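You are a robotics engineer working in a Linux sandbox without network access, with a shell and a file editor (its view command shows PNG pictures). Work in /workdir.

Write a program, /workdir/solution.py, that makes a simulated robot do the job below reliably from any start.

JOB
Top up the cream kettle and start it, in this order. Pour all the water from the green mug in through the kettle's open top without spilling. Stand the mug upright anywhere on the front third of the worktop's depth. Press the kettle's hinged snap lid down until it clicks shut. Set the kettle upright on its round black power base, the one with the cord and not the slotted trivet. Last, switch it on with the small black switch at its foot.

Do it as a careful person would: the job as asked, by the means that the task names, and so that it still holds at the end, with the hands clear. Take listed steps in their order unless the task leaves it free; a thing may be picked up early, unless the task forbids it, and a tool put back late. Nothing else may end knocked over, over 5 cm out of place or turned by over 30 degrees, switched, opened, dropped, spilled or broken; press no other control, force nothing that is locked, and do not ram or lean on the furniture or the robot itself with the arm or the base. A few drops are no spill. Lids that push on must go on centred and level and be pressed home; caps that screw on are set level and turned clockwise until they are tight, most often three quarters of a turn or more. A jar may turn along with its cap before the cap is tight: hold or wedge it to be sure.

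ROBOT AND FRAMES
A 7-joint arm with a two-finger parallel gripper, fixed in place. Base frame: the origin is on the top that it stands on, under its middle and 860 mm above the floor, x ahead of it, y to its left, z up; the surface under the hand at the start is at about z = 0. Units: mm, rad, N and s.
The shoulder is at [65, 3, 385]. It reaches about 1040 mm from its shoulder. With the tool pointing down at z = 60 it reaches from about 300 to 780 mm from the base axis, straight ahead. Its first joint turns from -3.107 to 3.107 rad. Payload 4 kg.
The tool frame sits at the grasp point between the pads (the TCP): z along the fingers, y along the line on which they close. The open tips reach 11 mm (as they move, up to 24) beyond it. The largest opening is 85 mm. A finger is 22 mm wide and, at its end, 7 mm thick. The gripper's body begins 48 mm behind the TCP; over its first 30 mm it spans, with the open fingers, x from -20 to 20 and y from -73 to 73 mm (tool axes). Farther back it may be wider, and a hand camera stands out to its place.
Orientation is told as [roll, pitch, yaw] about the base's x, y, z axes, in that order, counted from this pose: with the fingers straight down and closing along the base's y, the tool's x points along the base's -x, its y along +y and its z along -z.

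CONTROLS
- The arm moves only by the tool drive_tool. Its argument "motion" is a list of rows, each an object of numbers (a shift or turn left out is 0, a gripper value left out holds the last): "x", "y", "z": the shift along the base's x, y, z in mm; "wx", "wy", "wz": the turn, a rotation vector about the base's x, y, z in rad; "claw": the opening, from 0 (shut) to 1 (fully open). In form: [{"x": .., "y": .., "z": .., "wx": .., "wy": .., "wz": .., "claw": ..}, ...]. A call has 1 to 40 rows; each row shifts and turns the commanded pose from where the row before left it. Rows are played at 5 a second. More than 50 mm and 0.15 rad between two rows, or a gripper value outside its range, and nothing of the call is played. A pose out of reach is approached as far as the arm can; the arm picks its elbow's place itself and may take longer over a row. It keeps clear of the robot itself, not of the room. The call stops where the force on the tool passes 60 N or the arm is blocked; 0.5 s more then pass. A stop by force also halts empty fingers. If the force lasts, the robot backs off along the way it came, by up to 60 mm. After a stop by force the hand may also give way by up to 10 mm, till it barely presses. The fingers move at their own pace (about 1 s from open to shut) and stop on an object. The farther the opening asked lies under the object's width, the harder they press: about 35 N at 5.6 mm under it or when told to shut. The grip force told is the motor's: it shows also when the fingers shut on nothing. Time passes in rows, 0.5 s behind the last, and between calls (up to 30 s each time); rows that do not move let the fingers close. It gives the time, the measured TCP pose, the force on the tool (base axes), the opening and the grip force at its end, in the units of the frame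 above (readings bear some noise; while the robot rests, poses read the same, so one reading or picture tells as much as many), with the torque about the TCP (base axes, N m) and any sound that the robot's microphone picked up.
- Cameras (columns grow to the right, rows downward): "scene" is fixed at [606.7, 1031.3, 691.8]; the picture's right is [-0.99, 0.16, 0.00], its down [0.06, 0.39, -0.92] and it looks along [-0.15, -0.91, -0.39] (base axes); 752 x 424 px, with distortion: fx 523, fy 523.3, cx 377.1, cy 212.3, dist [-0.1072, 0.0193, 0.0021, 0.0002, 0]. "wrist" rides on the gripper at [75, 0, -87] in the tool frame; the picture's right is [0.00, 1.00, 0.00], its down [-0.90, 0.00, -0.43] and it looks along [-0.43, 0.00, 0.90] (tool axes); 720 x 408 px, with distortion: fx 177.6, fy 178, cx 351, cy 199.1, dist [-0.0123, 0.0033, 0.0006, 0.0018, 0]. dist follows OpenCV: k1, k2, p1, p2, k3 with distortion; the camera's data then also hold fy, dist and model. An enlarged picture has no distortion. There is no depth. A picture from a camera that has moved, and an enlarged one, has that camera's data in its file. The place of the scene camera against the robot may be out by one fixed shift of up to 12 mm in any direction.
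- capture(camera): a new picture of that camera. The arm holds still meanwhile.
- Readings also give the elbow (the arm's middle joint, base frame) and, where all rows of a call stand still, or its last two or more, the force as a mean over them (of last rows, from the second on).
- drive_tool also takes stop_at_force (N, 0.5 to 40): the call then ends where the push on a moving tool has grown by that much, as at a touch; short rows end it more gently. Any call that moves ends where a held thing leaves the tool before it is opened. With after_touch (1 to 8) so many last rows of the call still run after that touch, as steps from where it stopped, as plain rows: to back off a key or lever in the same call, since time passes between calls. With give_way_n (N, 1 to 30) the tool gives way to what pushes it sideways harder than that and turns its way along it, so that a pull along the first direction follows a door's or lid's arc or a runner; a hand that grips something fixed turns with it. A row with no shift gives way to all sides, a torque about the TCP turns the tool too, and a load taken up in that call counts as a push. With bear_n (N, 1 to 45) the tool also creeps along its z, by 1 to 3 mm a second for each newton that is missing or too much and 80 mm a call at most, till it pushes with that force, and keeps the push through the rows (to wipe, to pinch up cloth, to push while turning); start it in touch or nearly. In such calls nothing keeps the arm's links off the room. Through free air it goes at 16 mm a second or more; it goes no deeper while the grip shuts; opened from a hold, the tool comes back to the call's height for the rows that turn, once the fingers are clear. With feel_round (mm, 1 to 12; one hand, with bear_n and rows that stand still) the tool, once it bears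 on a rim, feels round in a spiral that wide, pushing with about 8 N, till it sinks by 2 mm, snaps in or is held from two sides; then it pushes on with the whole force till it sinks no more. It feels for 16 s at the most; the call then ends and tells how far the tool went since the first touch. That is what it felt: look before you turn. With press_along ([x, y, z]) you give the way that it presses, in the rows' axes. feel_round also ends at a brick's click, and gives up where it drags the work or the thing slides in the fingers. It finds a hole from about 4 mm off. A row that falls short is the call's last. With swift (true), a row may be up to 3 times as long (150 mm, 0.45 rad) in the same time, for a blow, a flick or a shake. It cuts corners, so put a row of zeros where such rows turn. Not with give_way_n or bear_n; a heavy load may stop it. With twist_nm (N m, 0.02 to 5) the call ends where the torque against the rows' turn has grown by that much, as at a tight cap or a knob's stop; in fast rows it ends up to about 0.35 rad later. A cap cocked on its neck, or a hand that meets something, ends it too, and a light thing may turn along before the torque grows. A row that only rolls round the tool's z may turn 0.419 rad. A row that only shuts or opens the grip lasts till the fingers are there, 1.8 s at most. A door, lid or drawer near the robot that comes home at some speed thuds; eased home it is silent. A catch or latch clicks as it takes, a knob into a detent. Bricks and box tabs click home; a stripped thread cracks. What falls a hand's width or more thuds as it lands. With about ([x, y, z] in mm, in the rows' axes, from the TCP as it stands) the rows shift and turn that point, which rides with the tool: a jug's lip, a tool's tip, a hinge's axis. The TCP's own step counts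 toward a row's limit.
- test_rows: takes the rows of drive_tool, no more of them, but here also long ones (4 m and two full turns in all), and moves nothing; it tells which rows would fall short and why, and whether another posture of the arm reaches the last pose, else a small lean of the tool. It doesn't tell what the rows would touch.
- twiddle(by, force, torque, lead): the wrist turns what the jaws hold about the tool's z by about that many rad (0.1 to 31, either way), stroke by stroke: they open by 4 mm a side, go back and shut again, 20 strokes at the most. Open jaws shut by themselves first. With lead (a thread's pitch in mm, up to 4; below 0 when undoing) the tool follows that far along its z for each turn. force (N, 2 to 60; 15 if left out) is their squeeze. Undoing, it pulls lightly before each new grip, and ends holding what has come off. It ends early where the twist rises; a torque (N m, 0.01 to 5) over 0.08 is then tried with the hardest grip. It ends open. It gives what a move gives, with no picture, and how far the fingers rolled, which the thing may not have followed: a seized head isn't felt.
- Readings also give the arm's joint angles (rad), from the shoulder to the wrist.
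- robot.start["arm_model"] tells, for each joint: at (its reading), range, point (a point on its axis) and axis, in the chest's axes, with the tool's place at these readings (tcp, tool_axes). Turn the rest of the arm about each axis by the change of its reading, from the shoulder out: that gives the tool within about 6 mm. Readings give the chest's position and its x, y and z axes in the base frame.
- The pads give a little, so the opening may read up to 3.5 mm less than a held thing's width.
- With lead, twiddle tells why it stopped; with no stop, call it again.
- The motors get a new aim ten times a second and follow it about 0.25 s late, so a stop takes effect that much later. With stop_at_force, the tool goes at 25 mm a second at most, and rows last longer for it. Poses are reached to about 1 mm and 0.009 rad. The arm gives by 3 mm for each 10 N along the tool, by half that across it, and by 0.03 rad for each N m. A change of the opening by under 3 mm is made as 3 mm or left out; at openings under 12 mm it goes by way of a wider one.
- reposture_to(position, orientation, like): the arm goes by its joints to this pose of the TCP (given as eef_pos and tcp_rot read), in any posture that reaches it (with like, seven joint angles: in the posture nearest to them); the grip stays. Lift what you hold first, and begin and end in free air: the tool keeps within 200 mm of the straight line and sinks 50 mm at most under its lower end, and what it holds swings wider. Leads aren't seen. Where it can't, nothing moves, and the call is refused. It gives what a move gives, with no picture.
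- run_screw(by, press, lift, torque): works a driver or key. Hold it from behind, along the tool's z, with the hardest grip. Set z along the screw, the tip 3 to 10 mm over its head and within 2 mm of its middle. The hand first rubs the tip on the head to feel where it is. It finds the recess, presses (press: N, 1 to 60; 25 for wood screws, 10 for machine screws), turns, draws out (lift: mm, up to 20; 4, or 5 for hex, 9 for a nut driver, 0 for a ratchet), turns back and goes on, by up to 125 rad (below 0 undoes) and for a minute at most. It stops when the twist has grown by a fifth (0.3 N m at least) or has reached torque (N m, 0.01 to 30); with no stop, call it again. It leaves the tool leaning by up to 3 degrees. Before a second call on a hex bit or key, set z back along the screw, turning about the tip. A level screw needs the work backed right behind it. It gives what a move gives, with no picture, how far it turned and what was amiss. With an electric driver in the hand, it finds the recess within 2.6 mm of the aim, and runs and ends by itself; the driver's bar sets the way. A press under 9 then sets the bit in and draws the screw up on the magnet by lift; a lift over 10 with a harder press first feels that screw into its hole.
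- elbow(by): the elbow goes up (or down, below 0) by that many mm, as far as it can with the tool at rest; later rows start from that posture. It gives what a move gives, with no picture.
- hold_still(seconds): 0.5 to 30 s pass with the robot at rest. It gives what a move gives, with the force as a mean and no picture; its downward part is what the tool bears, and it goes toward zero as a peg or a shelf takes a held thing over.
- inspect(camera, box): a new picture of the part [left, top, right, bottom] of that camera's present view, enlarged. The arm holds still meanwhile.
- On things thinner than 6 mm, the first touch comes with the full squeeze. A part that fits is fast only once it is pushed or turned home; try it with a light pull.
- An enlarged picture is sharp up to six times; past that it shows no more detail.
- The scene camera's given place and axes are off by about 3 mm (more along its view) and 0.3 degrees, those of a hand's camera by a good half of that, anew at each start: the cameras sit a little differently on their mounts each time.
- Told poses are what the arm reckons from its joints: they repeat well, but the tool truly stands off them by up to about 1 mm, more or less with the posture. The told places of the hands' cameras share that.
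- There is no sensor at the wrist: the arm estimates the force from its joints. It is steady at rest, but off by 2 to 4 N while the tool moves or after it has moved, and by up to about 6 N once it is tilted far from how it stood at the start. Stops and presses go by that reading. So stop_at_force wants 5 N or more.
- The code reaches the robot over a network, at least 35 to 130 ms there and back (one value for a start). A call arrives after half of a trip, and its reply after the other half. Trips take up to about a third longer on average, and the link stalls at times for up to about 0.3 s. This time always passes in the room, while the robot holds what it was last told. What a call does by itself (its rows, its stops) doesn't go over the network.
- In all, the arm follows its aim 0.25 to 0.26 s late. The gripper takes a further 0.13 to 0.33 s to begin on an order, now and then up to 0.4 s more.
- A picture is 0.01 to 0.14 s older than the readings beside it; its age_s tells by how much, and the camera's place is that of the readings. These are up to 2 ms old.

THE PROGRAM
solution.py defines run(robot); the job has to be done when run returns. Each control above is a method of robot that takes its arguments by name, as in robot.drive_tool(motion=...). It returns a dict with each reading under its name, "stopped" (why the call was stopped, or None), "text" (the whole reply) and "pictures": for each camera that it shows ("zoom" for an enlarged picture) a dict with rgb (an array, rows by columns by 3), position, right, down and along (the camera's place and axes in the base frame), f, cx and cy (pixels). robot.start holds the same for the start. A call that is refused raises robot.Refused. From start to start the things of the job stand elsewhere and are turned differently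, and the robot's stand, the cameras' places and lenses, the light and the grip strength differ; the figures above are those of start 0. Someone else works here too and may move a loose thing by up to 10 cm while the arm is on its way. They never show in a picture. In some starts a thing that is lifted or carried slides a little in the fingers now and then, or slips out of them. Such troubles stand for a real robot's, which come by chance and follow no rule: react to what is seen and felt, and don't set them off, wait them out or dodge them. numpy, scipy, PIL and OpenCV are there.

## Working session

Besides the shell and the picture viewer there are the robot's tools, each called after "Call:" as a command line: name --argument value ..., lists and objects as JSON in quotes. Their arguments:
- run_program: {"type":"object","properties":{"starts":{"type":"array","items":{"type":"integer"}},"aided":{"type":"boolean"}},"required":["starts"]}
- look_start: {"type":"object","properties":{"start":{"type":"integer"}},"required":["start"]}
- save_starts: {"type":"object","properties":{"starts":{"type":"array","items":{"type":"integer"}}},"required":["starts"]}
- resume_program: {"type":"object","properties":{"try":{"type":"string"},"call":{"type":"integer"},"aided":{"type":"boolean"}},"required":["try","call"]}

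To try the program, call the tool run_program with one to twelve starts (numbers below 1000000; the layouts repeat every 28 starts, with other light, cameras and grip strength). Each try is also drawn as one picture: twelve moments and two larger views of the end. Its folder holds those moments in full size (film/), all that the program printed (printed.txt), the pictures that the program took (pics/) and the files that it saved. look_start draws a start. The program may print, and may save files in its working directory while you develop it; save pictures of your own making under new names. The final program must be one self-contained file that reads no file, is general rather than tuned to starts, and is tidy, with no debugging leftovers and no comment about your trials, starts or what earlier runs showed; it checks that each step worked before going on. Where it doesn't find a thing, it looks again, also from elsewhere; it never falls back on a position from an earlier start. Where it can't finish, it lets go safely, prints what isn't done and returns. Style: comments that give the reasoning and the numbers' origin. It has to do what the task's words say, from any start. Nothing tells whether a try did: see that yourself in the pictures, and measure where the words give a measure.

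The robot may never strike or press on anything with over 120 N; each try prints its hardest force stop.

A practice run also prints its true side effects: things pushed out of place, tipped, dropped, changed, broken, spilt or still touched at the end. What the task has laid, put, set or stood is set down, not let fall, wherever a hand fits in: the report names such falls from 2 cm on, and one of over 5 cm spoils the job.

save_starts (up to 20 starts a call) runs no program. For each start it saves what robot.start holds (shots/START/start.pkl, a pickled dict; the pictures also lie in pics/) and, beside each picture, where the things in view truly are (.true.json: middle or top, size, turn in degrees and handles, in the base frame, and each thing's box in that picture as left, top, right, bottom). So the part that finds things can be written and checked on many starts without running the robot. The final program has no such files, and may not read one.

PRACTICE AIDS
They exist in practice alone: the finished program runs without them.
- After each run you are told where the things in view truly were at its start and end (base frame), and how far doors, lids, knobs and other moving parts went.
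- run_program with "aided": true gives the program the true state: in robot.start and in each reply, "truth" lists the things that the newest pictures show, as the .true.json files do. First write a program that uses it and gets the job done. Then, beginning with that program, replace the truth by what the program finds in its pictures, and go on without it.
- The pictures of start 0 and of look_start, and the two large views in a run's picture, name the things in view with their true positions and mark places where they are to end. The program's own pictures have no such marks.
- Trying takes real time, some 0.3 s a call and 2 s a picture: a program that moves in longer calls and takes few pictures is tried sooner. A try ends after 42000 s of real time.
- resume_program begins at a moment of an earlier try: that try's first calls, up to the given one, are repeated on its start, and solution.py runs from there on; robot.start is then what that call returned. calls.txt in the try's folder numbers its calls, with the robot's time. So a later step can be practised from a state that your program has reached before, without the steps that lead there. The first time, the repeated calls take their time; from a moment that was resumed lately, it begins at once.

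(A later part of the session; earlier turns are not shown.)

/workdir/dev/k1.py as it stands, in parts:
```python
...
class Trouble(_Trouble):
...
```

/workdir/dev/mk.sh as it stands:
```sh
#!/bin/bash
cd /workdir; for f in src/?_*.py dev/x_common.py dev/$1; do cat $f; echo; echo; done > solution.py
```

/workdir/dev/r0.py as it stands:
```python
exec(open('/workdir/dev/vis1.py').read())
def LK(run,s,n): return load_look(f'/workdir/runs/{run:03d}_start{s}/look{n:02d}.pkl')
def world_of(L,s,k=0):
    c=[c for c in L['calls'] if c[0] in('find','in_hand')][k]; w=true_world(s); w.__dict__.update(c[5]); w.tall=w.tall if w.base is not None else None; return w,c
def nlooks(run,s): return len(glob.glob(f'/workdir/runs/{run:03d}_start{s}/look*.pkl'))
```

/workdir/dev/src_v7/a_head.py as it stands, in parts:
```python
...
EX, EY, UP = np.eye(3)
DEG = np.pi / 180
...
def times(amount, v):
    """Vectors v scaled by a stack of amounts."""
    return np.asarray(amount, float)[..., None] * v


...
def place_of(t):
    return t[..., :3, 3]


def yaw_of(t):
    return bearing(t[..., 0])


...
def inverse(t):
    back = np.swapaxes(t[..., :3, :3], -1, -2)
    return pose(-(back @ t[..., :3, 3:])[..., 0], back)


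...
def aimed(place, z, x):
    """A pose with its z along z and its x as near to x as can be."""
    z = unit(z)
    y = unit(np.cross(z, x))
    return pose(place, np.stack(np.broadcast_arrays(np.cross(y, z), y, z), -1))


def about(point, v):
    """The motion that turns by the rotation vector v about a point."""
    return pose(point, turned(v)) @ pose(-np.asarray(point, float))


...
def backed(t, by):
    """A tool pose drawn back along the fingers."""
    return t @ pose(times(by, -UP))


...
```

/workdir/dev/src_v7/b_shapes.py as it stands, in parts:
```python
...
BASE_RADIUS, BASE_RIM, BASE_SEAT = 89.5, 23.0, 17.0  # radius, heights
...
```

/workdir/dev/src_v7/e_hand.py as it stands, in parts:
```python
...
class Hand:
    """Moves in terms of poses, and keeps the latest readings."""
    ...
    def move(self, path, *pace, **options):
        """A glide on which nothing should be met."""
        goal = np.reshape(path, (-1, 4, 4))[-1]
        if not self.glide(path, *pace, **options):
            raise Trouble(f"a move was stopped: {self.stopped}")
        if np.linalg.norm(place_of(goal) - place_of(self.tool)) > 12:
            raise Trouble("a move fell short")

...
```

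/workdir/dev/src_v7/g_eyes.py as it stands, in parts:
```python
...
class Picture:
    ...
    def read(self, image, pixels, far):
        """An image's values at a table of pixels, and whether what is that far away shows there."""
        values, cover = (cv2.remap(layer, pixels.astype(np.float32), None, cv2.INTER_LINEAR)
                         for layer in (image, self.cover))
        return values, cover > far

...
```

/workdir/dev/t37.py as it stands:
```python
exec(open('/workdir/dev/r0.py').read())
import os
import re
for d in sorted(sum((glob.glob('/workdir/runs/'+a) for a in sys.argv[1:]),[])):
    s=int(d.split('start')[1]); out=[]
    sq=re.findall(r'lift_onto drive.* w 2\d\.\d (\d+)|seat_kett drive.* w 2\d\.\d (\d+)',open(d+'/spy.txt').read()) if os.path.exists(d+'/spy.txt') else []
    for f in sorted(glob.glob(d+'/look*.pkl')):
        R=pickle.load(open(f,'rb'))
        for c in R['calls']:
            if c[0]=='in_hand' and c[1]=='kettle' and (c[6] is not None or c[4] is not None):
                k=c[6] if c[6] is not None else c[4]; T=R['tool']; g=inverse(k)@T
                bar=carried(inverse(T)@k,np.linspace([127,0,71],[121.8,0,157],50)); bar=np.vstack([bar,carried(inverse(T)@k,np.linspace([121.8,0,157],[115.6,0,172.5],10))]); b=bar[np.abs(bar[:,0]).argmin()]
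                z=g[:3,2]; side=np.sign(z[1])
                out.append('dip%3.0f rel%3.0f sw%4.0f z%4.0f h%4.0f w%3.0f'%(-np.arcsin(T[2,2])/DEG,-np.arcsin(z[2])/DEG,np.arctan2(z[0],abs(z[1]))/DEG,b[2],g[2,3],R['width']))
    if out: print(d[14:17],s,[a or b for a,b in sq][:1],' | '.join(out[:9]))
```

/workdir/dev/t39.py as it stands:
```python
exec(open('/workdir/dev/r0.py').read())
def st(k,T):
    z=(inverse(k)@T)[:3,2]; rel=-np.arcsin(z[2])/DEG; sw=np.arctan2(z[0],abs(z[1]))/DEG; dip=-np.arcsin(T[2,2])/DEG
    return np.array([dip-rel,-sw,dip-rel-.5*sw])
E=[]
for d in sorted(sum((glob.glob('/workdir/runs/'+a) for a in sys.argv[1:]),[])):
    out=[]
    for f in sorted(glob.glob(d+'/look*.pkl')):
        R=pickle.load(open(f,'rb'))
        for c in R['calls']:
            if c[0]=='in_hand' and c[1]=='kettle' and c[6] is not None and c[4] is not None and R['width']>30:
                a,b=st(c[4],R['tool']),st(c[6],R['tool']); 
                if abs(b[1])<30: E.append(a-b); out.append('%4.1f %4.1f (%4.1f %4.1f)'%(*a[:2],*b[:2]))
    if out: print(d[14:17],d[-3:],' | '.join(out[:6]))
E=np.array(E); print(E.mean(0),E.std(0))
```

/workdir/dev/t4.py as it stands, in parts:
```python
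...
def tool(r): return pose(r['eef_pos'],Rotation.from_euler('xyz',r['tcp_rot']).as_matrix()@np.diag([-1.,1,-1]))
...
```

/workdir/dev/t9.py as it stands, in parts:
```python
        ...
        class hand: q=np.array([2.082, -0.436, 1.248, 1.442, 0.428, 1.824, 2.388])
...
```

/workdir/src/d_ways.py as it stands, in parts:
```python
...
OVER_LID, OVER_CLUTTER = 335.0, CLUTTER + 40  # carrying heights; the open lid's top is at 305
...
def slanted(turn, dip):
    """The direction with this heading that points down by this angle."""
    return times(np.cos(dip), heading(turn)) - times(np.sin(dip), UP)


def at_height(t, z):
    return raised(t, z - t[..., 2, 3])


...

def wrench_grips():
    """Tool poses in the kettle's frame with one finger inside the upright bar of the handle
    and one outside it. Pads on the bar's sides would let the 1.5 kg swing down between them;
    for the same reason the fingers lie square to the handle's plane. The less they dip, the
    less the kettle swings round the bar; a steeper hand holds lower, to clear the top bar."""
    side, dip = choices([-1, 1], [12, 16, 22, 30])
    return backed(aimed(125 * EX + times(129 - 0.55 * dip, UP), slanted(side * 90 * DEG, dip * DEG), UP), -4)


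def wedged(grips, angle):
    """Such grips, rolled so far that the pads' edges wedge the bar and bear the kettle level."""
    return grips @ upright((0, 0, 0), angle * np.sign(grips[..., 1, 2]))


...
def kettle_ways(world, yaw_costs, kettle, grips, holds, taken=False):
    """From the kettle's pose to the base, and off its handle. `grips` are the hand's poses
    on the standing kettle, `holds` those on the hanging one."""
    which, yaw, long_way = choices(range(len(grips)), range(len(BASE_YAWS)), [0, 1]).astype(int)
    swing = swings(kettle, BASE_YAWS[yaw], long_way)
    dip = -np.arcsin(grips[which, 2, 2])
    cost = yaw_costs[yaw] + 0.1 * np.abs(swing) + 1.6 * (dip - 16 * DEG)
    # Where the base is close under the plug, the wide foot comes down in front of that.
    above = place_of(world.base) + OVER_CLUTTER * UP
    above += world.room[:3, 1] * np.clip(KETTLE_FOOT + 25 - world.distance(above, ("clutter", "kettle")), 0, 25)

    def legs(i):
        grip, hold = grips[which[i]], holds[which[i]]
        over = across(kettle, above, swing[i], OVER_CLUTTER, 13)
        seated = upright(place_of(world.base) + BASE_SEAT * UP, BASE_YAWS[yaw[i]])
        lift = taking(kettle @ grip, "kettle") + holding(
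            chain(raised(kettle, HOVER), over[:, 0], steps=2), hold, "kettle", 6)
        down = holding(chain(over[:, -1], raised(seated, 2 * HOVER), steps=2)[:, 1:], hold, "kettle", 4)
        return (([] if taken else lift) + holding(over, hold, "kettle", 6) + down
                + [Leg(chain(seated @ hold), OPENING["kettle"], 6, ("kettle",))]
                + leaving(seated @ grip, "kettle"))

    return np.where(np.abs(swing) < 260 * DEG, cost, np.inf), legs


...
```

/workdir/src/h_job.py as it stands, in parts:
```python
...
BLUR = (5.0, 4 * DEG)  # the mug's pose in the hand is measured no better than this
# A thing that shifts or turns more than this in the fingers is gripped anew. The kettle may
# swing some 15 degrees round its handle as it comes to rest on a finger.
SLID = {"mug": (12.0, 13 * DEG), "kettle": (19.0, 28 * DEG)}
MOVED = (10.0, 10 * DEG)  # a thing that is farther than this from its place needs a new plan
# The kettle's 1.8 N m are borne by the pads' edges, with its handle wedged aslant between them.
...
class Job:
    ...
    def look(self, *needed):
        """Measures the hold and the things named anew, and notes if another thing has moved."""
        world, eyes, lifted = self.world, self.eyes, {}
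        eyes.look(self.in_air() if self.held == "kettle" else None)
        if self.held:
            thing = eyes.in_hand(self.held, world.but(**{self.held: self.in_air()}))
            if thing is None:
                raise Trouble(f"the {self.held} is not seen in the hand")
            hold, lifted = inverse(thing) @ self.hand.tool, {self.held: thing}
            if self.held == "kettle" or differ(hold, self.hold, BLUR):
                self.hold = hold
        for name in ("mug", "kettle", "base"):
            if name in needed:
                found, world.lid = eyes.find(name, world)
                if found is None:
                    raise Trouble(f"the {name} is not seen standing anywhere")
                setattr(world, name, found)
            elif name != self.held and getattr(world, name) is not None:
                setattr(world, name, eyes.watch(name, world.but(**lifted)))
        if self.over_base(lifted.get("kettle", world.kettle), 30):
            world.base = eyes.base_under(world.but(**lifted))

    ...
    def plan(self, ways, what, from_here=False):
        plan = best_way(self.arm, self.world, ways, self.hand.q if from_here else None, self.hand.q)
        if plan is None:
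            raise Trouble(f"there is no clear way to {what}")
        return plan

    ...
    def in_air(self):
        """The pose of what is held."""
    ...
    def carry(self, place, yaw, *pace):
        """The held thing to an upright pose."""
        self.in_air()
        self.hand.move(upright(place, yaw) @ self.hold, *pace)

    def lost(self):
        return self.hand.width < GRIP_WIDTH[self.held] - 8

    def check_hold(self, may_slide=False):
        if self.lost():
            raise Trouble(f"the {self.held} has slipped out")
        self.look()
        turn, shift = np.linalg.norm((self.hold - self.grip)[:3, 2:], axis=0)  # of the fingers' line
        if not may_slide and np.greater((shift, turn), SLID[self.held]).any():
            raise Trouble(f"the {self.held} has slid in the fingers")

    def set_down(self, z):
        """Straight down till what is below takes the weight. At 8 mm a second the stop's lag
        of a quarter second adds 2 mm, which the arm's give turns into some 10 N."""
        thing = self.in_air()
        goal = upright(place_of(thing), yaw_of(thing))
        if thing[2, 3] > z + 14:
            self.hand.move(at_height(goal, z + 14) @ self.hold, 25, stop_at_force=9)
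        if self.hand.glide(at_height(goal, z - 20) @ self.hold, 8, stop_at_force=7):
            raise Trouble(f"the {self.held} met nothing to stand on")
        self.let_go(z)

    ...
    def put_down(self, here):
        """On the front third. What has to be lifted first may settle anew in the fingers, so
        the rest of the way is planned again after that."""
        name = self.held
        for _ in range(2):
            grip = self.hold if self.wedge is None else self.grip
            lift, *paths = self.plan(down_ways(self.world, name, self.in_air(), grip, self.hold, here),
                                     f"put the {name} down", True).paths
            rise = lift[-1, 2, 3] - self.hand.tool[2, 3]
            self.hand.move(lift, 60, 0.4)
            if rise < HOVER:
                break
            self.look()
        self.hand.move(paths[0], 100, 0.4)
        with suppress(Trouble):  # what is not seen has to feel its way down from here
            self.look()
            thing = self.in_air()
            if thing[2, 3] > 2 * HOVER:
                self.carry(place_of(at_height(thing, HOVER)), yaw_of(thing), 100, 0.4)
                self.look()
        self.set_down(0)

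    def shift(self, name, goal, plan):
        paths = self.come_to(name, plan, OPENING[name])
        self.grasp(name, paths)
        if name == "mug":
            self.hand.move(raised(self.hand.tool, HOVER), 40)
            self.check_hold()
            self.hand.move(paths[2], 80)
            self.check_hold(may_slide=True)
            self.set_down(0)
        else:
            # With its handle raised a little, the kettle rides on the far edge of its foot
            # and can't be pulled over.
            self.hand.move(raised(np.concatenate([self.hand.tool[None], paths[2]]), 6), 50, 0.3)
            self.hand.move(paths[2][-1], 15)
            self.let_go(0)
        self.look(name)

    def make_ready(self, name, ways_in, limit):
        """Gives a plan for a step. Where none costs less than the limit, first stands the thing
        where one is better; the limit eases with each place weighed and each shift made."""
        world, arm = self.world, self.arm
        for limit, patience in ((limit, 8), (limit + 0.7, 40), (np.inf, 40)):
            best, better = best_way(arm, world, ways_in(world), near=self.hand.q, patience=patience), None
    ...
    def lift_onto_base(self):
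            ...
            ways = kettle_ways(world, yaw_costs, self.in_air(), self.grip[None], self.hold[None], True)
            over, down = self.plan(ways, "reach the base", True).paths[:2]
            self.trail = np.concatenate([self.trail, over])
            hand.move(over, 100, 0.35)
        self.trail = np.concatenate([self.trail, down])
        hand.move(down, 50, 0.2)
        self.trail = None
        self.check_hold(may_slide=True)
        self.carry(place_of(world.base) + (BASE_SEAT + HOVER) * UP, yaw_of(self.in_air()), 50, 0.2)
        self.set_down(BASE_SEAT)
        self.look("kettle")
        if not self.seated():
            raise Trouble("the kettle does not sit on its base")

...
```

```bash
cd /workdir && export OMP_NUM_THREADS=1 OPENBLAS_NUM_THREADS=1 && python3 - <<'E'
p='src/d_ways.py'; s=open(p).read()
a=s.index("def wrench_grips():"); b=s.index("def wedged(")
s=s[:a]+'''def squared(holds):
    """The pads' edges bear the handle's upright bar at two points, and the kettle can roll about
    the line through them. Once it has swung, its weight pulls it on round with each slide. This
    gives the holds in which it has rolled back: the fingers square to the handle's plane, but
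    for the 5 degrees by which the bar leans."""
    x, y, z = np.moveaxis(holds[..., :3, 2], -1, 0)
    swing = np.sign(y) * np.arctan2(x + 5 * DEG * z, np.abs(y))
    return about(place_of(holds), times(swing, UP - EX / 2)) @ holds


def wrench_grips():
    """Tool poses in the kettle's frame with one finger inside the upright bar of the handle
    and one outside it, since pads on the bar's sides would let the 1.5 kg swing down between
    them. They hold as low as the arm allows at each dip, so the bar has some way to slide."""
    dip, z = np.array([[13, 16, 19, 23, 30], [118, 112, 108, 104, 104]])
    grips = [aimed(125 * EX + times(z, UP), slanted(side * 90 * DEG, dip * DEG), UP) for side in (-1, 1)]
    return backed(squared(np.concatenate(grips)), -4)


'''+s[b:]
s=s.replace("+ 1.6 * (dip - 16 * DEG)","+ 1.6 * np.abs(dip - 19 * DEG)")
open(p,'w').write(s)

p='src/h_job.py'; s=open(p).read()
old=s[s.index("    def check_hold(self"):s.index("    def set_down(")]
new='''    def square_up(self):
        """So that the next move lets a lifted kettle roll back from any swing."""
        if self.wedge is not None:
            self.hold = squared(self.hold)

    def check_hold(self, may_slide=False):
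        if self.lost():
            raise Trouble(f"the {self.held} has slipped out")
        self.look()
        self.square_up()
        turn, shift = np.linalg.norm((self.hold - self.grip)[:3, 2:], axis=0)  # of the fingers' line
        if not may_slide and np.greater((shift, turn), SLID[self.held]).any():
            raise Trouble(f"the {self.held} has slid in the fingers")

'''
s=s.replace(old,new)
s=s.replace('''        for _ in range(2):
            grip = self.hold if''','''        for _ in range(2):
            self.square_up()
            grip = self.hold if''')
s=s.replace('''# A thing that shifts or turns more than this in the fingers is gripped anew. The kettle may
# swing some 15 degrees round its handle as it comes to rest on a finger.
SLID = {"mug": (12.0, 13 * DEG), "kettle": (19.0, 28 * DEG)}
''','''# A thing that shifts or turns more than this in the fingers is gripped anew.
SLID = {"mug": (12.0, 13 * DEG), "kettle": (14.0, 9 * DEG)}
''')
old=s[s.index('        self.check_hold()\n        hand.move(paths[2], 80)\n        # The kettle settles'):s.index('        self.carry(place_of(world.base) + (BASE_SEAT')]
new='''        self.check_hold()
        self.carry(place_of(at_height(world.kettle, OVER_CLUTTER)), yaw_of(world.kettle), 80)
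        # The kettle settles in the fingers as it travels, so the way is planned anew
        # half way there and again over the base. Beyond the start, on is safer than back.
        self.trail = hand.tool[None]
        for stage, end in enumerate((7, None, None)):
            hold = self.hold
            self.check_hold(may_slide=stage > 0)
            ways = kettle_ways(world, yaw_costs, self.in_air(), self.grip[None], self.hold[None], True)
            over, down = self.plan(ways, "reach the base", True).paths[:2]
            self.trail = np.concatenate([self.trail @ inverse(hold) @ self.hold, over[:end]])
            hand.move(over[:end], 100, 0.35)
        self.trail = np.concatenate([self.trail, down])
        hand.move(down, 50, 0.2)
        self.trail = None
        self.look()
'''
s=s.replace(old,new)
s=s.replace('''        world, eyes, lifted = self.world, self.eyes, {}
''','''        world, eyes, lifted = self.world, self.eyes, {}
        if self.held and self.lost():
            raise Trouble(f"the {self.held} has slipped out")
''')
s=s.replace('''        if self.lost():
            raise Trouble(f"the {self.held} has slipped out")
        self.look()
        self.square_up()''','''        self.look()
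        self.square_up()''')
open(p,'w').write(s)
E
python3 - <<'E'
exec(open('/workdir/dev/load.py').read())
for g in WRENCH_GRIPS: z=g[:3,2]; print(place_of(g).round(1),'sw %.1f dip %.1f'%(np.arctan2(z[0],abs(z[1]))/DEG,-np.arcsin(z[2])/DEG),end=' | ')
for side in (2,7):
    h=wedged(WRENCH_GRIPS[side],.6); h2=about(place_of(h),.2*UP)@h; z=h2[:3,2]; z2=squared(h2)[:3,2]
    print('\n',[(round(np.arctan2(v[0],abs(v[1]))/DEG,1),round(-np.arcsin(v[2])/DEG,1)) for v in (z,z2)])
E
(ONLY=k WED=40 python3 dev/t9.py 0 $(seq 0 27) > /tmp/a.txt & ONLY=k WED=29 python3 dev/t9.py 0 $(seq 0 27) > /tmp/b.txt; wait); paste <(sed -E 's/\| yaws [0-9]+ KET//; s/\| sw.*//; s/shift ([0-9]+)mm (-?[0-9]+)deg c[0-9.]+/S\1,\2/g' /tmp/a.txt | awk '{printf "%-70s\n",$0}') <(sed -E 's/\| yaws [0-9]+ KET//; s/\| sw.*//; s/shift ([0-9]+)mm (-?[0-9]+)deg c[0-9.]+/S\1,\2/g' /tmp/b.txt); dev/mk.sh k1.py
```

```text
[125.1  -3.9 117.1] sw 1.2 dip 12.4 | [125.1  -3.9 110.9] sw 1.4 dip 15.3 | [125.1  -3.8 106.8] sw 1.7 dip 18.1 | [125.1  -3.7 102.5] sw 2.1 dip 21.9 | [125.2  -3.5 102.1] sw 2.9 dip 28.6 | [125.1   3.9 117.1] sw 1.2 dip 12.4 | [125.1   3.9 110.9] sw 1.4 dip 15.3 | [125.1   3.8 106.8] sw 1.7 dip 18.1 | [125.1   3.7 102.5] sw 2.1 dip 21.9 | [125.2   3.5 102.1] sw 2.9 dip 28.6 | 
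 [(np.float64(13.2), np.float64(18.1)), (np.float64(1.9), np.float64(23.9))]

 [(np.float64(-9.7), np.float64(18.1)), (np.float64(1.7), np.float64(12.5))]
0  S29,20 st 33.9 1.29 (88, 18) yaw -155                              	0  S29,20 st 33.6 0.93 (88, 18) yaw -155 
1  S132,92 st 31.8 0.88 (88, 18) yaw -155                             	1  S132,109 st 32.4 0.64 (88, 18) yaw -150 
2  S35,44 st 32.3 0.97 (88, 18) yaw -150                              	2  S8,44 st 32.0 0.74 (88, 18) yaw -150 
3  S124,-9 st 30.2 0.92 (88, 22) yaw -155                             	3  - st 30.8 0.80 (88, 18) yaw -150 
4  S75,-155 st 33.1 1.19 (88, 22) yaw -150                            	4  S104,-173 st 32.3 0.70 (88, 22) yaw -155 
5  S69,127 st 32.2 0.92 (88, 22) yaw -155                             	5  S96,92 st 31.7 0.65 (88, 18) yaw -155 
6  - st 35.7 1.99 (89, 15) yaw -165                                   	6  - st 35.9 1.86 (89, 15) yaw -160 
7  S16,84 st 33.7 2.25 (87, 29) yaw -170                              	7  S16,101 st 34.8 2.02 (89, 12) yaw -155 
8  S119,30 st 33.7 1.10 (88, 18) yaw -155                             	8  S148,48 st 33.6 0.89 (88, 18) yaw -155 
9  S68,-80 st 34.0 1.26 (88, 18) yaw -155                             	9  S68,-45 st 34.4 1.38 (88, 22) yaw -155 
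10  S81,-143 st 34.2 2.42 (89, 15) yaw -160                           	10  S109,-160 st 32.9 1.78 (87, 29) yaw -140 
11  S88,-39 st 32.5 0.77 (88, 18) yaw -150                            	11  S69,-57 st 31.8 0.68 (88, 22) yaw -155 
12  S24,11 st 31.3 1.08 (88, 22) yaw -165                             	12  S24,46 st 31.6 0.72 (88, 18) yaw -155 
13  S85,-114 st 32.3 0.94 (88, 18) yaw -160                           	13  S85,-114 st 32.7 0.92 (88, 18) yaw -155 
14  S94,18 st 32.7 0.83 (88, 22) yaw -150                             	14  S94,18 st 31.4 0.79 (88, 22) yaw -165 
15  S28,-178 st 33.5 1.36 (88, 18) yaw -160                           	15  S28,-143 st 33.7 1.42 (88, 22) yaw -165 
16  S92,-143 st 31.9 0.91 (88, 18) yaw -155                           	16  S92,-143 st 33.3 1.07 (88, 22) yaw -150 
17  S86,10 st 34.0 1.13 (88, 18) yaw -155                             	17  S108,28 st 33.7 0.89 (88, 18) yaw -155 
18  S54,-94 + S0,0 st 35.7 2.09 (88, 18) yaw -160                     	18  S28,-94 st 36.0 1.97 (88, 18) yaw -160 
19  S13,51 st 33.5 1.18 (88, 18) yaw -160                             	19  S13,51 st 33.9 1.14 (88, 22) yaw -165 
20  S87,-140 st 31.4 0.87 (88, 18) yaw -150                           	20  S87,-140 st 29.9 0.64 (88, 18) yaw -155 
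21  - st 33.1 0.96 (88, 22) yaw -155                                  	21  - st 32.5 0.75 (88, 18) yaw -155 
22  S91,131 st 31.3 1.08 (88, 22) yaw -150                            	22  S93,96 st 30.6 0.76 (88, 18) yaw -155 
23  S62,-69 st 31.4 0.87 (88, 22) yaw -165                            	23  S62,-69 st 32.6 0.66 (88, 18) yaw -150 
24  S110,-155 st 32.1 0.95 (88, 18) yaw -150                          	24  S80,-155 st 32.1 0.68 (88, 22) yaw -155 
25  S21,85 st 34.0 1.40 (88, 22) yaw -165                             	25  S21,85 st 34.6 1.25 (88, 22) yaw -155 
26  S86,-141 st 33.9 0.93 (88, 18) yaw -155                           	26  S56,-141 st 34.2 1.01 (88, 18) yaw -155 
27  S86,-52 st 32.5 0.96 (88, 22) yaw -150                            	27  S86,-52 st 31.8 0.88 (88, 18) yaw -155 
```

```bash
cd /workdir && cat >> dev/k1.py <<'E'
_note=Hand.note
def _n2(s,r):
    _note(s,r)
    if 'left the tool' in str(s.stopped) or 'thud' in str(r.get('heard')): raise RuntimeError('dev: dropped')
Hand.note=_n2
E
dev/mk.sh k1.py
```

```text
(no output)
```

Call:
resume_program --try "057_start675" --call 72 --aided true

```text
start 675: the program ran to its end; ended at 259 s after 75 calls; force stops 0; side effects: none; picture: runs/061_start675/film.png
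truly, at the start (base frame, mm): mug middle [308.0, -72.0, 48.0], turned -132.0 degrees; kettle middle [699.0, -8.0, 98.0], turned -176.0 degrees; kettle lid middle [677.0, -10.0, 256.0], turned to 81.9 degrees (shut 0.0, open 82.0); kettle base top [667.0, -496.0, 17.0], turned -180.0 degrees; kettle switch middle [668.0, 87.0, 22.0], turned to -0.0 degrees (shut 0.0, open 14.0)
truly, at the end (base frame, mm): mug middle [302.0, -40.0, 48.0], turned -105.0 degrees; kettle middle [638.0, -510.0, 114.0], turned -161.0 degrees; kettle lid middle [665.0, -501.0, 215.0], turned to -0.0 degrees (shut 0.0, open 82.0); kettle base top [667.0, -496.0, 17.0], turned -180.0 degrees; kettle switch middle [584.0, -428.0, 29.0], turned to 14.0 degrees (shut 0.0, open 14.0); aubergine middle [470.0, -350.0, 62.0], turned -168.0 degrees; kettle base middle [667.0, -496.0, 12.0], turned 160.0 degrees; aubergine middle [449.0, -235.0, 63.0], turned 172.0 degrees; kettle base plug middle [500.0, -631.0, 160.0], turned -180.0 degrees; wooden board middle [420.0, -290.0, 11.0], turned -177.0 degrees; kettle base cord middle [525.0, -604.0, 38.0]; trivet middle [370.0, -525.0, 9.0], turned -180.0 degrees; onion middle [295.0, -350.0, 61.0], turned -180.0 degrees; garlic bulb middle [290.0, -240.0, 48.0], turned -180.0 degrees; top wide drawer middle [562.0, -96.0, -128.0], slid to 0.0 (shut 0.0, open 380.0)
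truly, parts that move: kettle lid turns from 0 (shut) to 82 (open) degrees: 81.9 at the start, -0 to 81.9 on the way, -0 at the end; kettle switch turns from 0 (shut) to 14 (open) degrees: -0 at the start, -0 to 14 on the way, 14 at the end; top wide drawer slides from 0 (shut) to 380 (open) mm: 0 at the start, 0 to 0 on the way, 0 at the end
Done.
calls 75 real 204 cpu 14
```

```bash
cd /workdir && export OMP_NUM_THREADS=1 OPENBLAS_NUM_THREADS=1 && sed -n '/lift_onto/,$p' runs/061_start675/spy.txt | grep -v LOOK | cut -c1-200 | head -44; python3 dev/t37.py '061*'; python3 dev/t39.py '061*'
```

```text
    plan make_ready lift_onto_base 0.86 0.4s
  31 come_to drive 184.5 [603  68 135] F [ 3  0 -1] w 46.5 0   
    find kettle at [731  -9   0] chg [ 1 -2  0] [0 0 1] ERR [ 1 -3  0] [0 0 1] q 0.34 [1803  358] 0.1s lid 0
  34 grasp drive 186.0 [602  63 135] F [ 4  1 -2] w 46.5 0   
  35 grasp drive 190.2 [605 -22 106] F [ 4  1 -2] w 46.5 0   
  36 lift_onto drive 191.7 [606 -22 106] F [ 5  1 -2] w 23.9 26   [(kettle, [[697, -8, 98], -176, 0])]
  37 seat_kett drive 193.1 [606 -22 107] F [ 4  1 -2] w 48.3 0   
  38 lift_onto drive 195.8 [606 -22 106] F [ 3  0 -1] w 48.8 1   
  39 seat_kett drive 197.0 [605 -22 106] F [ 4  0 -1] w 47.1 22   [(kettle, [[697, -7, 98], -176, 0])]
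  40 lift_onto drive 199.8 [606 -22 124] F [  4   0 -17] w 47.1 26   [(kettle, [[698, -9, 118], -176, 2])]
    in_hand kettle at [732 -10  23] chg [-1  0  3] [-1 -1  0] ERR [ 0 -2  2] [0 0 0] q 0.34 [1095 1004] 0.1s tilt 2
  43 carry drive 202.9 [608 -24 255] F [  4   0 -17] w 49.9 25   [(kettle, [[698, -15, 229], 180, 4])]
    in_hand kettle at [721 -15 130] chg [ -4  -6 -13] [ 1  1 -5] ERR [-2 -3  1] [0 0 0] q 0.30 [1409  701] 0.1s tilt 4
    plan plan lift_onto_base 0.52 0.1s
  46 lift_onto drive 207.5 [ 579 -287  266] F [  2   2 -16] w 49.9 24   [(kettle, [[666, -255, 247], -166, 1])]
  47 look captu [(kettle, [[666, -255, 247], -165, 1])]
  48 look inspe [(kettle, [[666, -254, 247], -165, 1])]
    in_hand kettle at [ 699 -252  151] chg [ 5 -5  1] [-1 -1 -2] ERR [ 0 -6  2] [-1 -1 -1] q 0.32 [1323 1363] 0.2s tilt 2
    plan plan lift_onto_base 0.43 0.1s
  49 lift_onto drive 212.8 [ 556 -550  268] F [  4   2 -17] w 49.7 23   [(kettle, [[641, -513, 247], -162, 0])]
    in_hand kettle at [ 670 -506  150] chg [ 2 -6 -1] [-1  0 -2] ERR [ 0 -2  1] [0 0 0] q 0.30 [1352  700] 0.1s tilt 1
    under base at [ 666 -498    0] chg [-2  2  0] [0 0 0] ERR [-1 -2  0] [0 0 0] q 0.41 [ 68 279] 0.1s
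    plan plan lift_onto_base 0.47 0.1s
  52 lift_onto drive 214.8 [ 554 -547  268] F [  4   1 -16] w 49.7 24   [(kettle, [[638, -510, 247], -162, 0])]
  53 lift_onto drive 217.8 [ 553 -548  185] F [  4   1 -15] w 49.7 23   [(kettle, [[637, -509, 164], -161, 0])]
    in_hand kettle at [ 666 -504   68] chg [ 1 -5  0] [-1  0 -2] ERR [-1 -4  1] [-1  0 -1] q 0.25 [1358  841] 0.2s tilt 1
    under base at [ 666 -499    0] chg [ 0 -1  0] [0 0 0] ERR [-1 -3  0] [0 0 0] q 0.18 [  0 320] 0.1s
  56 carry drive 220.9 [ 553 -545  160] F [  4   2 -17] w 49.7 23   [(kettle, [[637, -508, 139], -162, 0])]
  57 set_down drive 222.8 [ 553 -544  148] F [  5   1 -17] w 49.7 24   [(kettle, [[637, -508, 127], -162, 0])]
  58 lift_onto drive 226.3 [ 553 -545  134] F [  5   1 -13] w 49.7 23 stopped in row 15: the force on the tool changed by as much   [(kettle, [[637, -509, 114], -162, 1])]
  59 set_down drive 227.5 [ 555 -545  134] F [ 4  3 -4] w 58.0 0   [(kettle, [[638, -510, 114], -161, 0])]
  60 set_down drive 231.6 [ 546 -541  121] F [4 1 0] w 58.0 0   
  61 set_down drive 232.8 [ 546 -541  121] F [4 1 0] w 46.0 0   
  62 let_go drive 236.9 [ 523 -458  148] F [ 5  1 -1] w 46.0 0   
    find kettle at [ 666 -500   17] chg [ 0 -2  0] [0 0 2] ERR [-2 -1  1] [0 0 1] q 0.31 [1820  268] 0.2s lid 0
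    under base at [ 667 -498    0] chg [1 1 0] [0 0 0] ERR [ 0 -2  0] [0 0 0] q 0.30 [137   0] 0.1s
    plan plan switch_on 0.39 0.0s
  68 come_to drive 246.0 [ 584 -390  172] F [ 2 -2 -1] w 0.0 22   
    find kettle at [ 666 -500   17] chg [0 0 0] [ 0  0 -1] ERR [-2 -1  1] [0 0 0] q 0.34 [1149  488] 0.2s lid 0
    under base at [ 667 -499    0] chg [ 0 -2  0] [0 0 0] ERR [ 0 -3  0] [0 0 0] q 0.44 [200 103] 0.1s
  71 press drive 248.7 [ 578 -426   89] F [ 3 -1  0] w 0.0 21   
  72 switch_on drive 254.6 [ 578 -425   58] F [0 0 2] w 0.0 22 stopped in row 27: the force on the tool changed by as much  click [(switch, 14)]
  73 switch_on drive 256.3 [ 578 -425   89] F [ 2 -1 -2] w 0.0 21   
  74 press drive 257.5 [ 578 -425   88] F [ 2 -1 -2] w 0.0 22   
061 675 ['26'] dip 18 rel 19 sw   2 z  -7 h 106 w 47 | dip 19 rel 17 sw  -4 z -10 h 119 w 50 | dip 15 rel 15 sw   2 z -10 h 119 w 50 | dip 16 rel 16 sw  -0 z  -9 h 119 w 50 | dip 15 rel 16 sw   1 z -10 h 119 w 50
061 675 -0.8 -2.4 (-0.6 -2.4) |  1.4  4.6 ( 1.7  4.1) | -1.7 -0.4 (-0.6 -1.5) | -0.5  0.6 ( 0.1  0.5) | -1.0  0.7 (-0.4 -0.6)
[-0.56  0.6  -0.26] [0.29 0.51 0.21]
```

Call:
resume_program --try "057_start679" --call 85 --aided true

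```text
start 679: the program ran to its end; ended at 355 s after 92 calls; force stops 0; side effects: none; picture: runs/062_start679/film.png
truly, at the start (base frame, mm): mug middle [314.0, 203.0, 48.0], turned -106.0 degrees; kettle middle [468.0, 484.0, 98.0], turned 136.0 degrees; kettle lid middle [452.0, 499.0, 256.0], turned to 81.9 degrees (shut 0.0, open 82.0); kettle base top [858.0, 156.0, 17.0], turned -135.0 degrees; kettle switch middle [517.0, 571.0, 22.0], turned to -0.0 degrees (shut 0.0, open 14.0)
truly, at the end (base frame, mm): mug middle [241.0, 186.0, 48.0], turned -33.0 degrees; kettle middle [850.0, 129.0, 114.0], turned -115.0 degrees; kettle lid middle [863.0, 154.0, 215.0], turned to -0.0 degrees (shut 0.0, open 82.0); kettle switch middle [754.0, 148.0, 29.0], turned to 14.0 degrees (shut 0.0, open 14.0); aubergine middle [615.0, 120.0, 62.0], turned -123.0 degrees; kettle base middle [858.0, 156.0, 12.0], turned -155.0 degrees; aubergine middle [519.0, 187.0, 63.0], turned -143.0 degrees; kettle base plug middle [835.0, -57.0, 160.0], turned -135.0 degrees; wooden board middle [537.0, 127.0, 11.0], turned -132.0 degrees; kettle base cord middle [834.0, -20.0, 38.0]; trivet middle [668.0, -74.0, 9.0], turned -135.0 degrees; onion middle [491.0, -3.0, 61.0], turned -135.0 degrees; garlic bulb middle [410.0, 71.0, 48.0], turned -135.0 degrees
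truly, parts that move: kettle lid turns from 0 (shut) to 82 (open) degrees: 81.9 at the start, -0 to 81.9 on the way, -0 at the end; kettle switch turns from 0 (shut) to 14 (open) degrees: -0 at the start, -0 to 14 on the way, 14 at the end; top wide drawer slides from 0 (shut) to 380 (open) mm: 0 at the start, 0 to 0 on the way, 0 at the end; kitchen scale tare button slides from 0 (shut) to 2 (open) mm: -0 at the start, -0 to -0 on the way, -0 at the end
Done.
calls 92 real 295 cpu 23
```

Call:
resume_program --try "042_start650" --call 90 --aided true

```text
start 650: the program ran to its end; ended at 619 s after 253 calls; force stops 0; side effects: none; picture: runs/063_start650/film.png
truly, at the start (base frame, mm): mug middle [370.0, 28.0, 48.0], turned -172.0 degrees; kettle middle [669.0, -26.0, 98.0], turned -161.0 degrees; worktop top [114.0, -32.0, 0.0], turned 180.0 degrees; kettle lid middle [649.0, -33.0, 256.0], turned to 81.9 degrees (shut 0.0, open 82.0); kettle base top [784.0, -538.0, 17.0], turned 102.0 degrees; kettle switch middle [615.0, 57.0, 22.0], turned to -0.0 degrees (shut 0.0, open 14.0); tumbler middle [450.0, -560.0, 626.0], turned 180.0 degrees; mug middle [310.0, -560.0, 628.0], turned 155.0 degrees; onion middle [395.0, -350.0, 61.0], turned 180.0 degrees; garlic bulb middle [390.0, -240.0, 48.0], turned 180.0 degrees; aubergine middle [549.0, -235.0, 63.0], turned 172.0 degrees; aubergine middle [569.0, -350.0, 62.0], turned -168.0 degrees
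truly, at the end (base frame, mm): mug middle [317.0, -34.0, 48.0], turned -103.0 degrees; kettle middle [757.0, -550.0, 114.0], turned -162.0 degrees; worktop top [114.0, -32.0, 0.0], turned 180.0 degrees; kettle lid middle [783.0, -542.0, 215.0], turned to -0.0 degrees (shut 0.0, open 82.0); kettle base top [784.0, -538.0, 17.0], turned 102.0 degrees; kettle switch middle [705.0, -467.0, 29.0], turned to 14.0 degrees (shut 0.0, open 14.0); aubergine middle [569.0, -350.0, 62.0], turned -168.0 degrees; kettle base cord middle [633.0, -548.0, 51.0]; kettle base plug middle [600.0, -631.0, 160.0], turned 180.0 degrees; kettle base middle [784.0, -538.0, 12.0], turned 82.0 degrees; aubergine middle [549.0, -235.0, 63.0], turned 172.0 degrees; wooden board middle [520.0, -290.0, 11.0], turned -177.0 degrees; trivet middle [470.0, -525.0, 9.0], turned 180.0 degrees; onion middle [395.0, -350.0, 61.0], turned 180.0 degrees; garlic bulb middle [390.0, -240.0, 48.0], turned 180.0 degrees
truly, parts that move: kettle lid turns from 0 (shut) to 82 (open) degrees: 81.9 at the start, -0 to 81.9 on the way, -0 at the end; kettle switch turns from 0 (shut) to 14 (open) degrees: -0 at the start, -0 to 14 on the way, 14 at the end; kitchen scale tare button slides from 0 (shut) to 2 (open) mm: -0 at the start, -0 to -0 on the way, -0 at the end; top wide drawer slides from 0 (shut) to 380 (open) mm: 0 at the start, 0 to 0 on the way, 0 at the end
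Trying to set the kettle on its base: there is no clear way to reach the base.
Trying to set the kettle on its base: the kettle has slid in the fingers.
Trying to set the kettle on its base: the kettle has slid in the fingers.
Done.
calls 253 real 689 cpu 68
```

Call:
resume_program --try "057_start680" --call 88 --aided true

```text
start 680: the program ran to its end; ended at 465 s after 188 calls; force stops 0; side effects: none; picture: runs/064_start680/film.png
truly, at the start (base frame, mm): mug middle [363.0, -58.0, 48.0], turned 169.0 degrees; kettle middle [793.0, 15.0, 98.0], turned 162.0 degrees; worktop top [114.0, -32.0, 0.0], turned 180.0 degrees; kettle lid middle [772.0, 22.0, 256.0], turned to 81.9 degrees (shut 0.0, open 82.0); kettle base top [767.0, -496.0, 17.0], turned 180.0 degrees; kettle switch middle [800.0, 115.0, 22.0], turned to -0.0 degrees (shut 0.0, open 14.0); tumbler middle [450.0, -560.0, 626.0], turned 180.0 degrees; mug middle [310.0, -560.0, 628.0], turned 155.0 degrees
truly, at the end (base frame, mm): mug middle [429.0, -37.0, 48.0], turned -119.0 degrees; kettle middle [741.0, -504.0, 114.0], turned -166.0 degrees; worktop top [114.0, -32.0, 0.0], turned 180.0 degrees; kettle lid middle [768.0, -497.0, 215.0], turned to -0.0 degrees (shut 0.0, open 82.0); kettle base top [767.0, -497.0, 17.0], turned 180.0 degrees; kettle switch middle [695.0, -417.0, 29.0], turned to 14.0 degrees (shut 0.0, open 14.0); aubergine middle [569.0, -350.0, 62.0], turned -168.0 degrees; kettle base middle [767.0, -497.0, 12.0], turned 160.0 degrees; aubergine middle [549.0, -235.0, 63.0], turned 172.0 degrees; kettle base plug middle [600.0, -631.0, 160.0], turned 180.0 degrees; kettle base cord middle [625.0, -604.0, 38.0]; wooden board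 middle [520.0, -290.0, 11.0], turned -177.0 degrees; trivet middle [470.0, -525.0, 9.0], turned 180.0 degrees; onion middle [395.0, -350.0, 61.0], turned 180.0 degrees; garlic bulb middle [390.0, -240.0, 48.0], turned 180.0 degrees; top wide drawer middle [662.0, -96.0, -128.0], slid to 0.0 (shut 0.0, open 380.0)
truly, parts that move: kettle lid turns from 0 (shut) to 82 (open) degrees: 81.9 at the start, -0 to 81.9 on the way, -0 at the end; kettle switch turns from 0 (shut) to 14 (open) degrees: -0 at the start, -0 to 14 on the way, 14 at the end; kitchen scale tare button slides from 0 (shut) to 2 (open) mm: -0 at the start, -0 to -0 on the way, -0 at the end; top wide drawer slides from 0 (shut) to 380 (open) mm: 0 at the start, 0 to 0 on the way, 0 at the end
Trying to set the kettle on its base: the kettle has slid in the fingers.
Trying to set the kettle on its base: there is no clear way to reach the base.
Done.
calls 188 real 559 cpu 25
```

```bash
cd /workdir && export OMP_NUM_THREADS=1 OPENBLAS_NUM_THREADS=1 && python3 dev/t37.py '06[234]*' | tr '|' '\n'; sed -n '/plan make_ready lift_onto/,$p' runs/064_start680/spy.txt | grep -vE "LOOK|under|plan plan view|room|view " | cut -c1-190 | sed -n 1,95p
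```

```text
062 679 ['22'] dip 18 rel 18 sw   1 z  -5 h 107 w 48 
 dip 18 rel 18 sw   1 z  -6 h 108 w 48 
 dip 18 rel 19 sw   0 z  -6 h 115 w 48 
 dip 18 rel 18 sw   1 z  -6 h 118 w 48 
 dip 18 rel 17 sw   1 z  -7 h 122 w 47
063 650 ['38'] dip 13 rel 14 sw   2 z  -8 h 117 w 39 
 dip 15 rel 15 sw   0 z  -8 h 117 w 38 
 dip 15 rel 17 sw   0 z -10 h 121 w 39 
 dip 15 rel 17 sw  -0 z -10 h 120 w 39 
 dip 18 rel 19 sw  -2 z  -9 h 120 w 39 
 dip 19 rel 19 sw  -3 z  -9 h 120 w 39 
 dip 16 rel 26 sw  10 z -14 h 110 w 41 
 dip 16 rel 26 sw  10 z -14 h 110 w 41 
 dip 16 rel 18 sw   1 z  -8 h 111 w 39
064 680 ['43'] dip 18 rel 31 sw   9 z -12 h 106 w 38 
 dip 18 rel 31 sw   9 z -12 h 106 w 38 
 dip 18 rel 20 sw   3 z  -5 h 108 w 36 
 dip 20 rel 21 sw   1 z  -5 h 107 w 36 
 dip 21 rel 21 sw   1 z  -5 h 107 w 36 
 dip 21 rel 32 sw   9 z -12 h 110 w 37 
 dip 20 rel 30 sw   9 z -15 h 113 w 36 
 dip 34 rel 31 sw   9 z -15 h 113 w 36 
 dip 31 rel 31 sw   9 z -15 h 113 w 36
    plan make_ready lift_onto_base None 0.1s
    plan make_ready lift_onto_base 0.14 0.2s
    plan make_ready lift_onto_base 0.70 0.2s
  26 come_to drive 204.9 [726  39 273] F [-1  0 -1] w 46.5 0   
    find kettle at [825   5   0] chg [-1 -1  0] [0 0 0] ERR [2 0 0] [0 0 0] q 0.46 [658 787] 0.1s lid 0
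  29 grasp drive 206.3 [724  38 274] F [ 0  0 -1] w 46.5 0   
  30 grasp drive 210.5 [731  36 183] F [0 0 0] w 46.5 0   
  31 shift drive 212.1 [731  36 184] F [-1  0  0] w 23.5 44   
  32 shift drive 216.6 [588 -44 191] F [ 0  0 -9] w 23.5 44   [(kettle, [[649, -31, 102], -169, 2])]
  33 shift drive 218.2 [587 -44 185] F [-3  0 -5] w 23.5 44   [(kettle, [[650, -31, 98], -169, 0])]
  34 shift drive 220.8 [587 -44 185] F [ 0  0 -1] w 46.5 0   [(kettle, [[651, -31, 98], -169, 0])]
  35 let_go drive 224.9 [579 -45 274] F [ 0 -1 -1] w 46.5 0   
    find kettle at [684 -25   0] chg [-2 -1  0] [0 0 0] ERR [ 2 -1  0] [0 0 0] q 0.43 [662 752] 0.1s lid 0
    plan make_ready lift_onto_base 0.82 0.3s
    find kettle at [682 -24   0] chg [-1  2  0] [0 0 2] ERR [1 1 0] [0 0 2] q 0.33 [1814  658] 0.1s lid 0
  46 grasp drive 240.5 [545  29 134] F [0 0 1] w 46.5 0   
  47 grasp drive 244.6 [561 -55 106] F [-2  1  0] w 46.5 0   
  48 lift_onto drive 246.2 [561 -55 106] F [ 1 -1  1] w 24.0 43   [(kettle, [[650, -31, 98], -168, 0])]
  49 seat_kett drive 247.3 [561 -55 106] F [-2  0  0] w 40.0 0   
  50 lift_onto drive 249.6 [561 -55 107] F [-2  0  0] w 40.0 0   [(kettle, [[650, -31, 98], -169, 0])]
  51 seat_kett drive 251.0 [560 -56 104] F [-2 -1 -1] w 37.2 40   [(kettle, [[649, -26, 100], -166, 3])]
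  52 lift_onto drive 253.8 [561 -55 125] F [ -1   0 -16] w 38.5 37   [(kettle, [[649, -18, 118], -162, 13])]
    in_hand kettle at [689 -30  24] chg [ 4 -7  2] [-13  -4   5] ERR [ 0 -1  1] [-1  0  0] q 0.25 [ 746 2105] 0.1s tilt 14
    TROUBLE the kettle has slid in the fingers
    in_hand kettle at [689 -30  25] chg [-6 16 -4] [2 2 5] ERR [ 0 -2  1] [-1  0  0] q 0.29 [ 712 2104] 0.1s tilt 14
  57 set_down drive 256.6 [572 -78 120] F [ -1  -1 -14] w 38.0 37   [(kettle, [[659, -40, 113], -163, 1])]
  58 free_hand drive 259.8 [571 -79 105] F [  0   0 -13] w 37.5 36 stopped in row 13: the force on the tool changed by as much   [(kettle, [[659, -41, 99], -163, 1])]
  59 set_down drive 261.7 [572 -78 104] F [-1  0  1] w 56.0 0   [(kettle, [[661, -42, 98], -163, 0])]
  60 set_down drive 264.6 [573 -70 106] F [-1  1  0] w 56.0 0   
  61 set_down drive 265.8 [573 -70 106] F [0 1 0] w 46.0 0   
  62 let_go drive 269.9 [550  13 134] F [-1  0  1] w 46.0 0   
    find kettle at [694 -35   0] chg [ 3 -6  0] [ 0  0 -1] ERR [ 3 -2  0] [0 0 0] q 0.45 [933 727] 0.1s lid 0
    find base at [ 773 -501    0] chg [ 2 -2  0] [0 0 0] ERR [ 6 -5  0] [0 0 0] q 0.52 [212  84] 0.1s lid 0
    find base at [ 772 -501    0] chg [-1  1  0] [0 0 0] ERR [ 5 -5  0] [0 0 0] q 0.48 [292  83] 0.1s lid 0
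    plan make_ready lift_onto_base 0.96 0.3s
  84 come_to drive 299.8 [552   7 134] F [0 0 0] w 46.0 0   
    find kettle at [692 -32   0] chg [-2  3  0] [0 0 1] ERR [1 1 0] [0 0 1] q 0.33 [1852  674] 0.1s lid 0
  87 grasp drive 301.3 [551   9 135] F [0 0 1] w 46.0 0   
  88 grasp drive 305.4 [573 -74 107] F [0 1 0] w 46.0 0   
  89 lift_onto drive 307.0 [574 -74 106] F [2 1 2] w 23.5 43   [(kettle, [[660, -42, 98], -163, 0])]
  90 seat_kett drive 308.1 [573 -74 106] F [0 0 1] w 40.0 0   
  91 lift_onto drive 310.5 [574 -74 107] F [0 0 0] w 40.0 1   
  92 seat_kett drive 311.8 [573 -75 104] F [-2  0  0] w 36.5 42   [(kettle, [[658, -39, 100], -161, 4])]
  93 lift_onto drive 313.8 [573 -74 123] F [ -1   0 -14] w 36.0 43   [(kettle, [[659, -43, 122], -163, 5])]
  94 look captu [(kettle, [[660, -43, 122], -163, 5])]
    in_hand kettle at [699 -37  27] chg [ 1 -8  0] [-3 -1 -2] ERR [ 0 -3  0] [-1  1 -1] q 0.26 [ 995 2074] 0.1s tilt 5
  96 carry drive 317.6 [577 -75 258] F [ -1   0 -14] w 36.0 42   [(kettle, [[663, -44, 250], -163, 1])]
  98 look inspe [(kettle, [[664, -43, 250], -163, 1])]
    in_hand kettle at [696 -37 154] chg [ 2 -5  1] [-1 -1 -2] ERR [ 1 -3  1] [-1  0 -1] q 0.26 [ 996 2096] 0.1s tilt 2
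    plan plan lift_onto_base 1.06 0.0s
  99 lift_onto drive 321.7 [ 619 -311  256] F [ -2   1 -13] w 36.0 42   [(kettle, [[705, -279, 247], -163, 1])]
  101 look inspe [(kettle, [[705, -279, 247], -162, 1])]
    in_hand kettle at [ 737 -274  150] chg [ 4 -9  1] [-2 -1 -3] ERR [ 2 -4  0] [-1  0 -1] q 0.27 [ 997 2093] 0.1s tilt 2
    plan plan lift_onto_base 1.07 0.1s
  102 lift_onto drive 326.5 [ 656 -548  257] F [ -1   1 -14] w 37.2 36   [(kettle, [[736, -499, 239], -153, 11])]
    in_hand kettle at [ 771 -505  141] chg [ 3 -3 -6] [-11  -4   7] ERR [ 2 -3  0] [-1  0 -1] q 0.30 [ 825 2088] 0.1s tilt 11
    plan plan lift_onto_base None 0.0s
    TROUBLE there is no clear way to reach the base
  105 retreat drive 333.7 [577 -75 258] F [ -1   0 -15] w 36.0 35   [(kettle, [[660, -28, 242], -156, 10])]
  107 look inspe [(kettle, [[660, -27, 242], -156, 10])]
    in_hand kettle at [698 -33 145] chg [-6 17 -6] [3 2 4] ERR [ 3 -3  0] [-1  0  0] q 0.28 [ 806 2100] 0.1s tilt 11
    plan plan put_down 0.00 0.1s
  108 put_down drive 336.7 [587 -99 262] F [ -2   0 -14] w 36.0 35   [(kettle, [[669, -48, 250], -156, 3])]
  109 put_down drive 337.8 [ 588 -101  262] F [ -1   0 -14] w 36.0 35   [(kettle, [[669, -49, 249], -156, 3])]
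    in_hand kettle at [697 -33 151] chg [-9 17  2] [3 1 5] ERR [ 1 -3  0] [-1  0 -1] q 0.26 [ 808 2045] 1.1s tilt 3
  112 carry drive 341.5 [587 -96 136] F [ -2   1 -14] w 36.0 35   [(kettle, [[668, -45, 123], -156, 1])]
  113 look captu [(kettle, [[668, -45, 122], -156, 1])]
    in_hand kettle at [698 -36  23] chg [ 0 -3 -2] [-1  0 -1] ERR [ 1 -5 -1] [-1  0 -1] q 0.27 [ 802 2043] 0.1s tilt 0
  115 set_down drive 343.3 [586 -96 127] F [ -1   0 -15] w 36.0 35   [(kettle, [[667, -46, 114], -156, 1])]
  116 put_down drive 346.6 [586 -96 111] F [ -1   0 -13] w 36.0 35 stopped in row 14: the force on the tool changed by as much   [(kettle, [[668, -46, 99], -156, 1])]
  117 set_down drive 348.7 [586 -96 110] F [0 0 0] w 56.5 0   [(kettle, [[670, -47, 98], -156, 0])]
  118 set_down drive 351.4 [584 -90 107] F [-2  0  0] w 56.5 0   
  119 set_down drive 352.6 [584 -90 107] F [-1  0  0] w 46.5 0   
  120 let_go drive 356.7 [554  -9 134] F [-1 -1  1] w 46.5 0   
    find kettle at [701 -37   0] chg [3 0 0] [0 0 1] ERR [ 3 -3  0] [0 0 0] q 0.44 [842 723] 0.1s lid 0
    find base at [ 768 -502    0] chg [-2 -3  0] [0 0 0] ERR [ 1 -6  0] [0 0 0] q 0.56 [166  80] 0.1s lid 0
    find base at [ 771 -501    0] chg [3 1 0] [0 0 0] ERR [ 4 -5  0] [0 0 0] q 0.49 [293  81] 0.1s lid 0
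    plan make_ready lift_onto_base 0.87 0.3s
  142 come_to drive 387.3 [556 -12 135] F [-1  0  1] w 46.5 0   
    find kettle at [699 -33   0] chg [-3  4  0] [0 0 1] ERR [0 1 0] [0 0 1] q 0.32 [1829  682] 0.1s lid 0
  145 grasp drive 390.6 [553 -10 134] F [-1  0  2] w 46.5 0   
  146 grasp drive 394.7 [587 -89 107] F [-2  0  1] w 46.5 0   
  147 lift_onto drive 396.3 [587 -89 107] F [0 2 0] w 24.0 43   [(kettle, [[669, -47, 98], -156, 0])]
  148 seat_kett drive 397.4 [587 -89 107] F [-2  1  0] w 40.0 0   
  149 lift_onto drive 399.8 [588 -89 106] F [0 2 1] w 40.0 0   
  150 seat_kett drive 401.3 [587 -89 104] F [-1 -1  0] w 36.8 42   [(kettle, [[667, -43, 100], -154, 3])]
  151 lift_onto drive 404.1 [588 -88 125] F [  0   0 -13] w 36.5 42   [(kettle, [[671, -47, 124], -157, 5])]
  152 look captu [(kettle, [[670, -47, 124], -157, 5])]
    in_hand kettle at [709 -36  30] chg [ 3 -7  2] [-2 -2 -2] ERR [ 1 -1  1] [-1  0  0] q 0.30 [ 979 2144] 0.1s tilt 6
  154 carry drive 407.9 [588 -91 256] F [  1  -1 -14] w 36.5 42   [(kettle, [[670, -49, 248], -157, 1])]
  155 look captu [(kettle, [[670, -50, 248], -157, 1])]
    in_hand kettle at [702 -40 151] chg [ 3 -7  0] [-1 -1 -2] ERR [ 1 -2  1] [-1  0 -1] q 0.30 [ 982 2156] 0.1s tilt 2
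    plan plan lift_onto_base 1.09 0.1s
  157 lift_onto drive 411.7 [ 624 -320  255] F [ -1   0 -14] w 36.5 42   [(kettle, [[709, -285, 246], -161, 1])]
  158 look captu [(kettle, [[709, -284, 246], -161, 1])]
```

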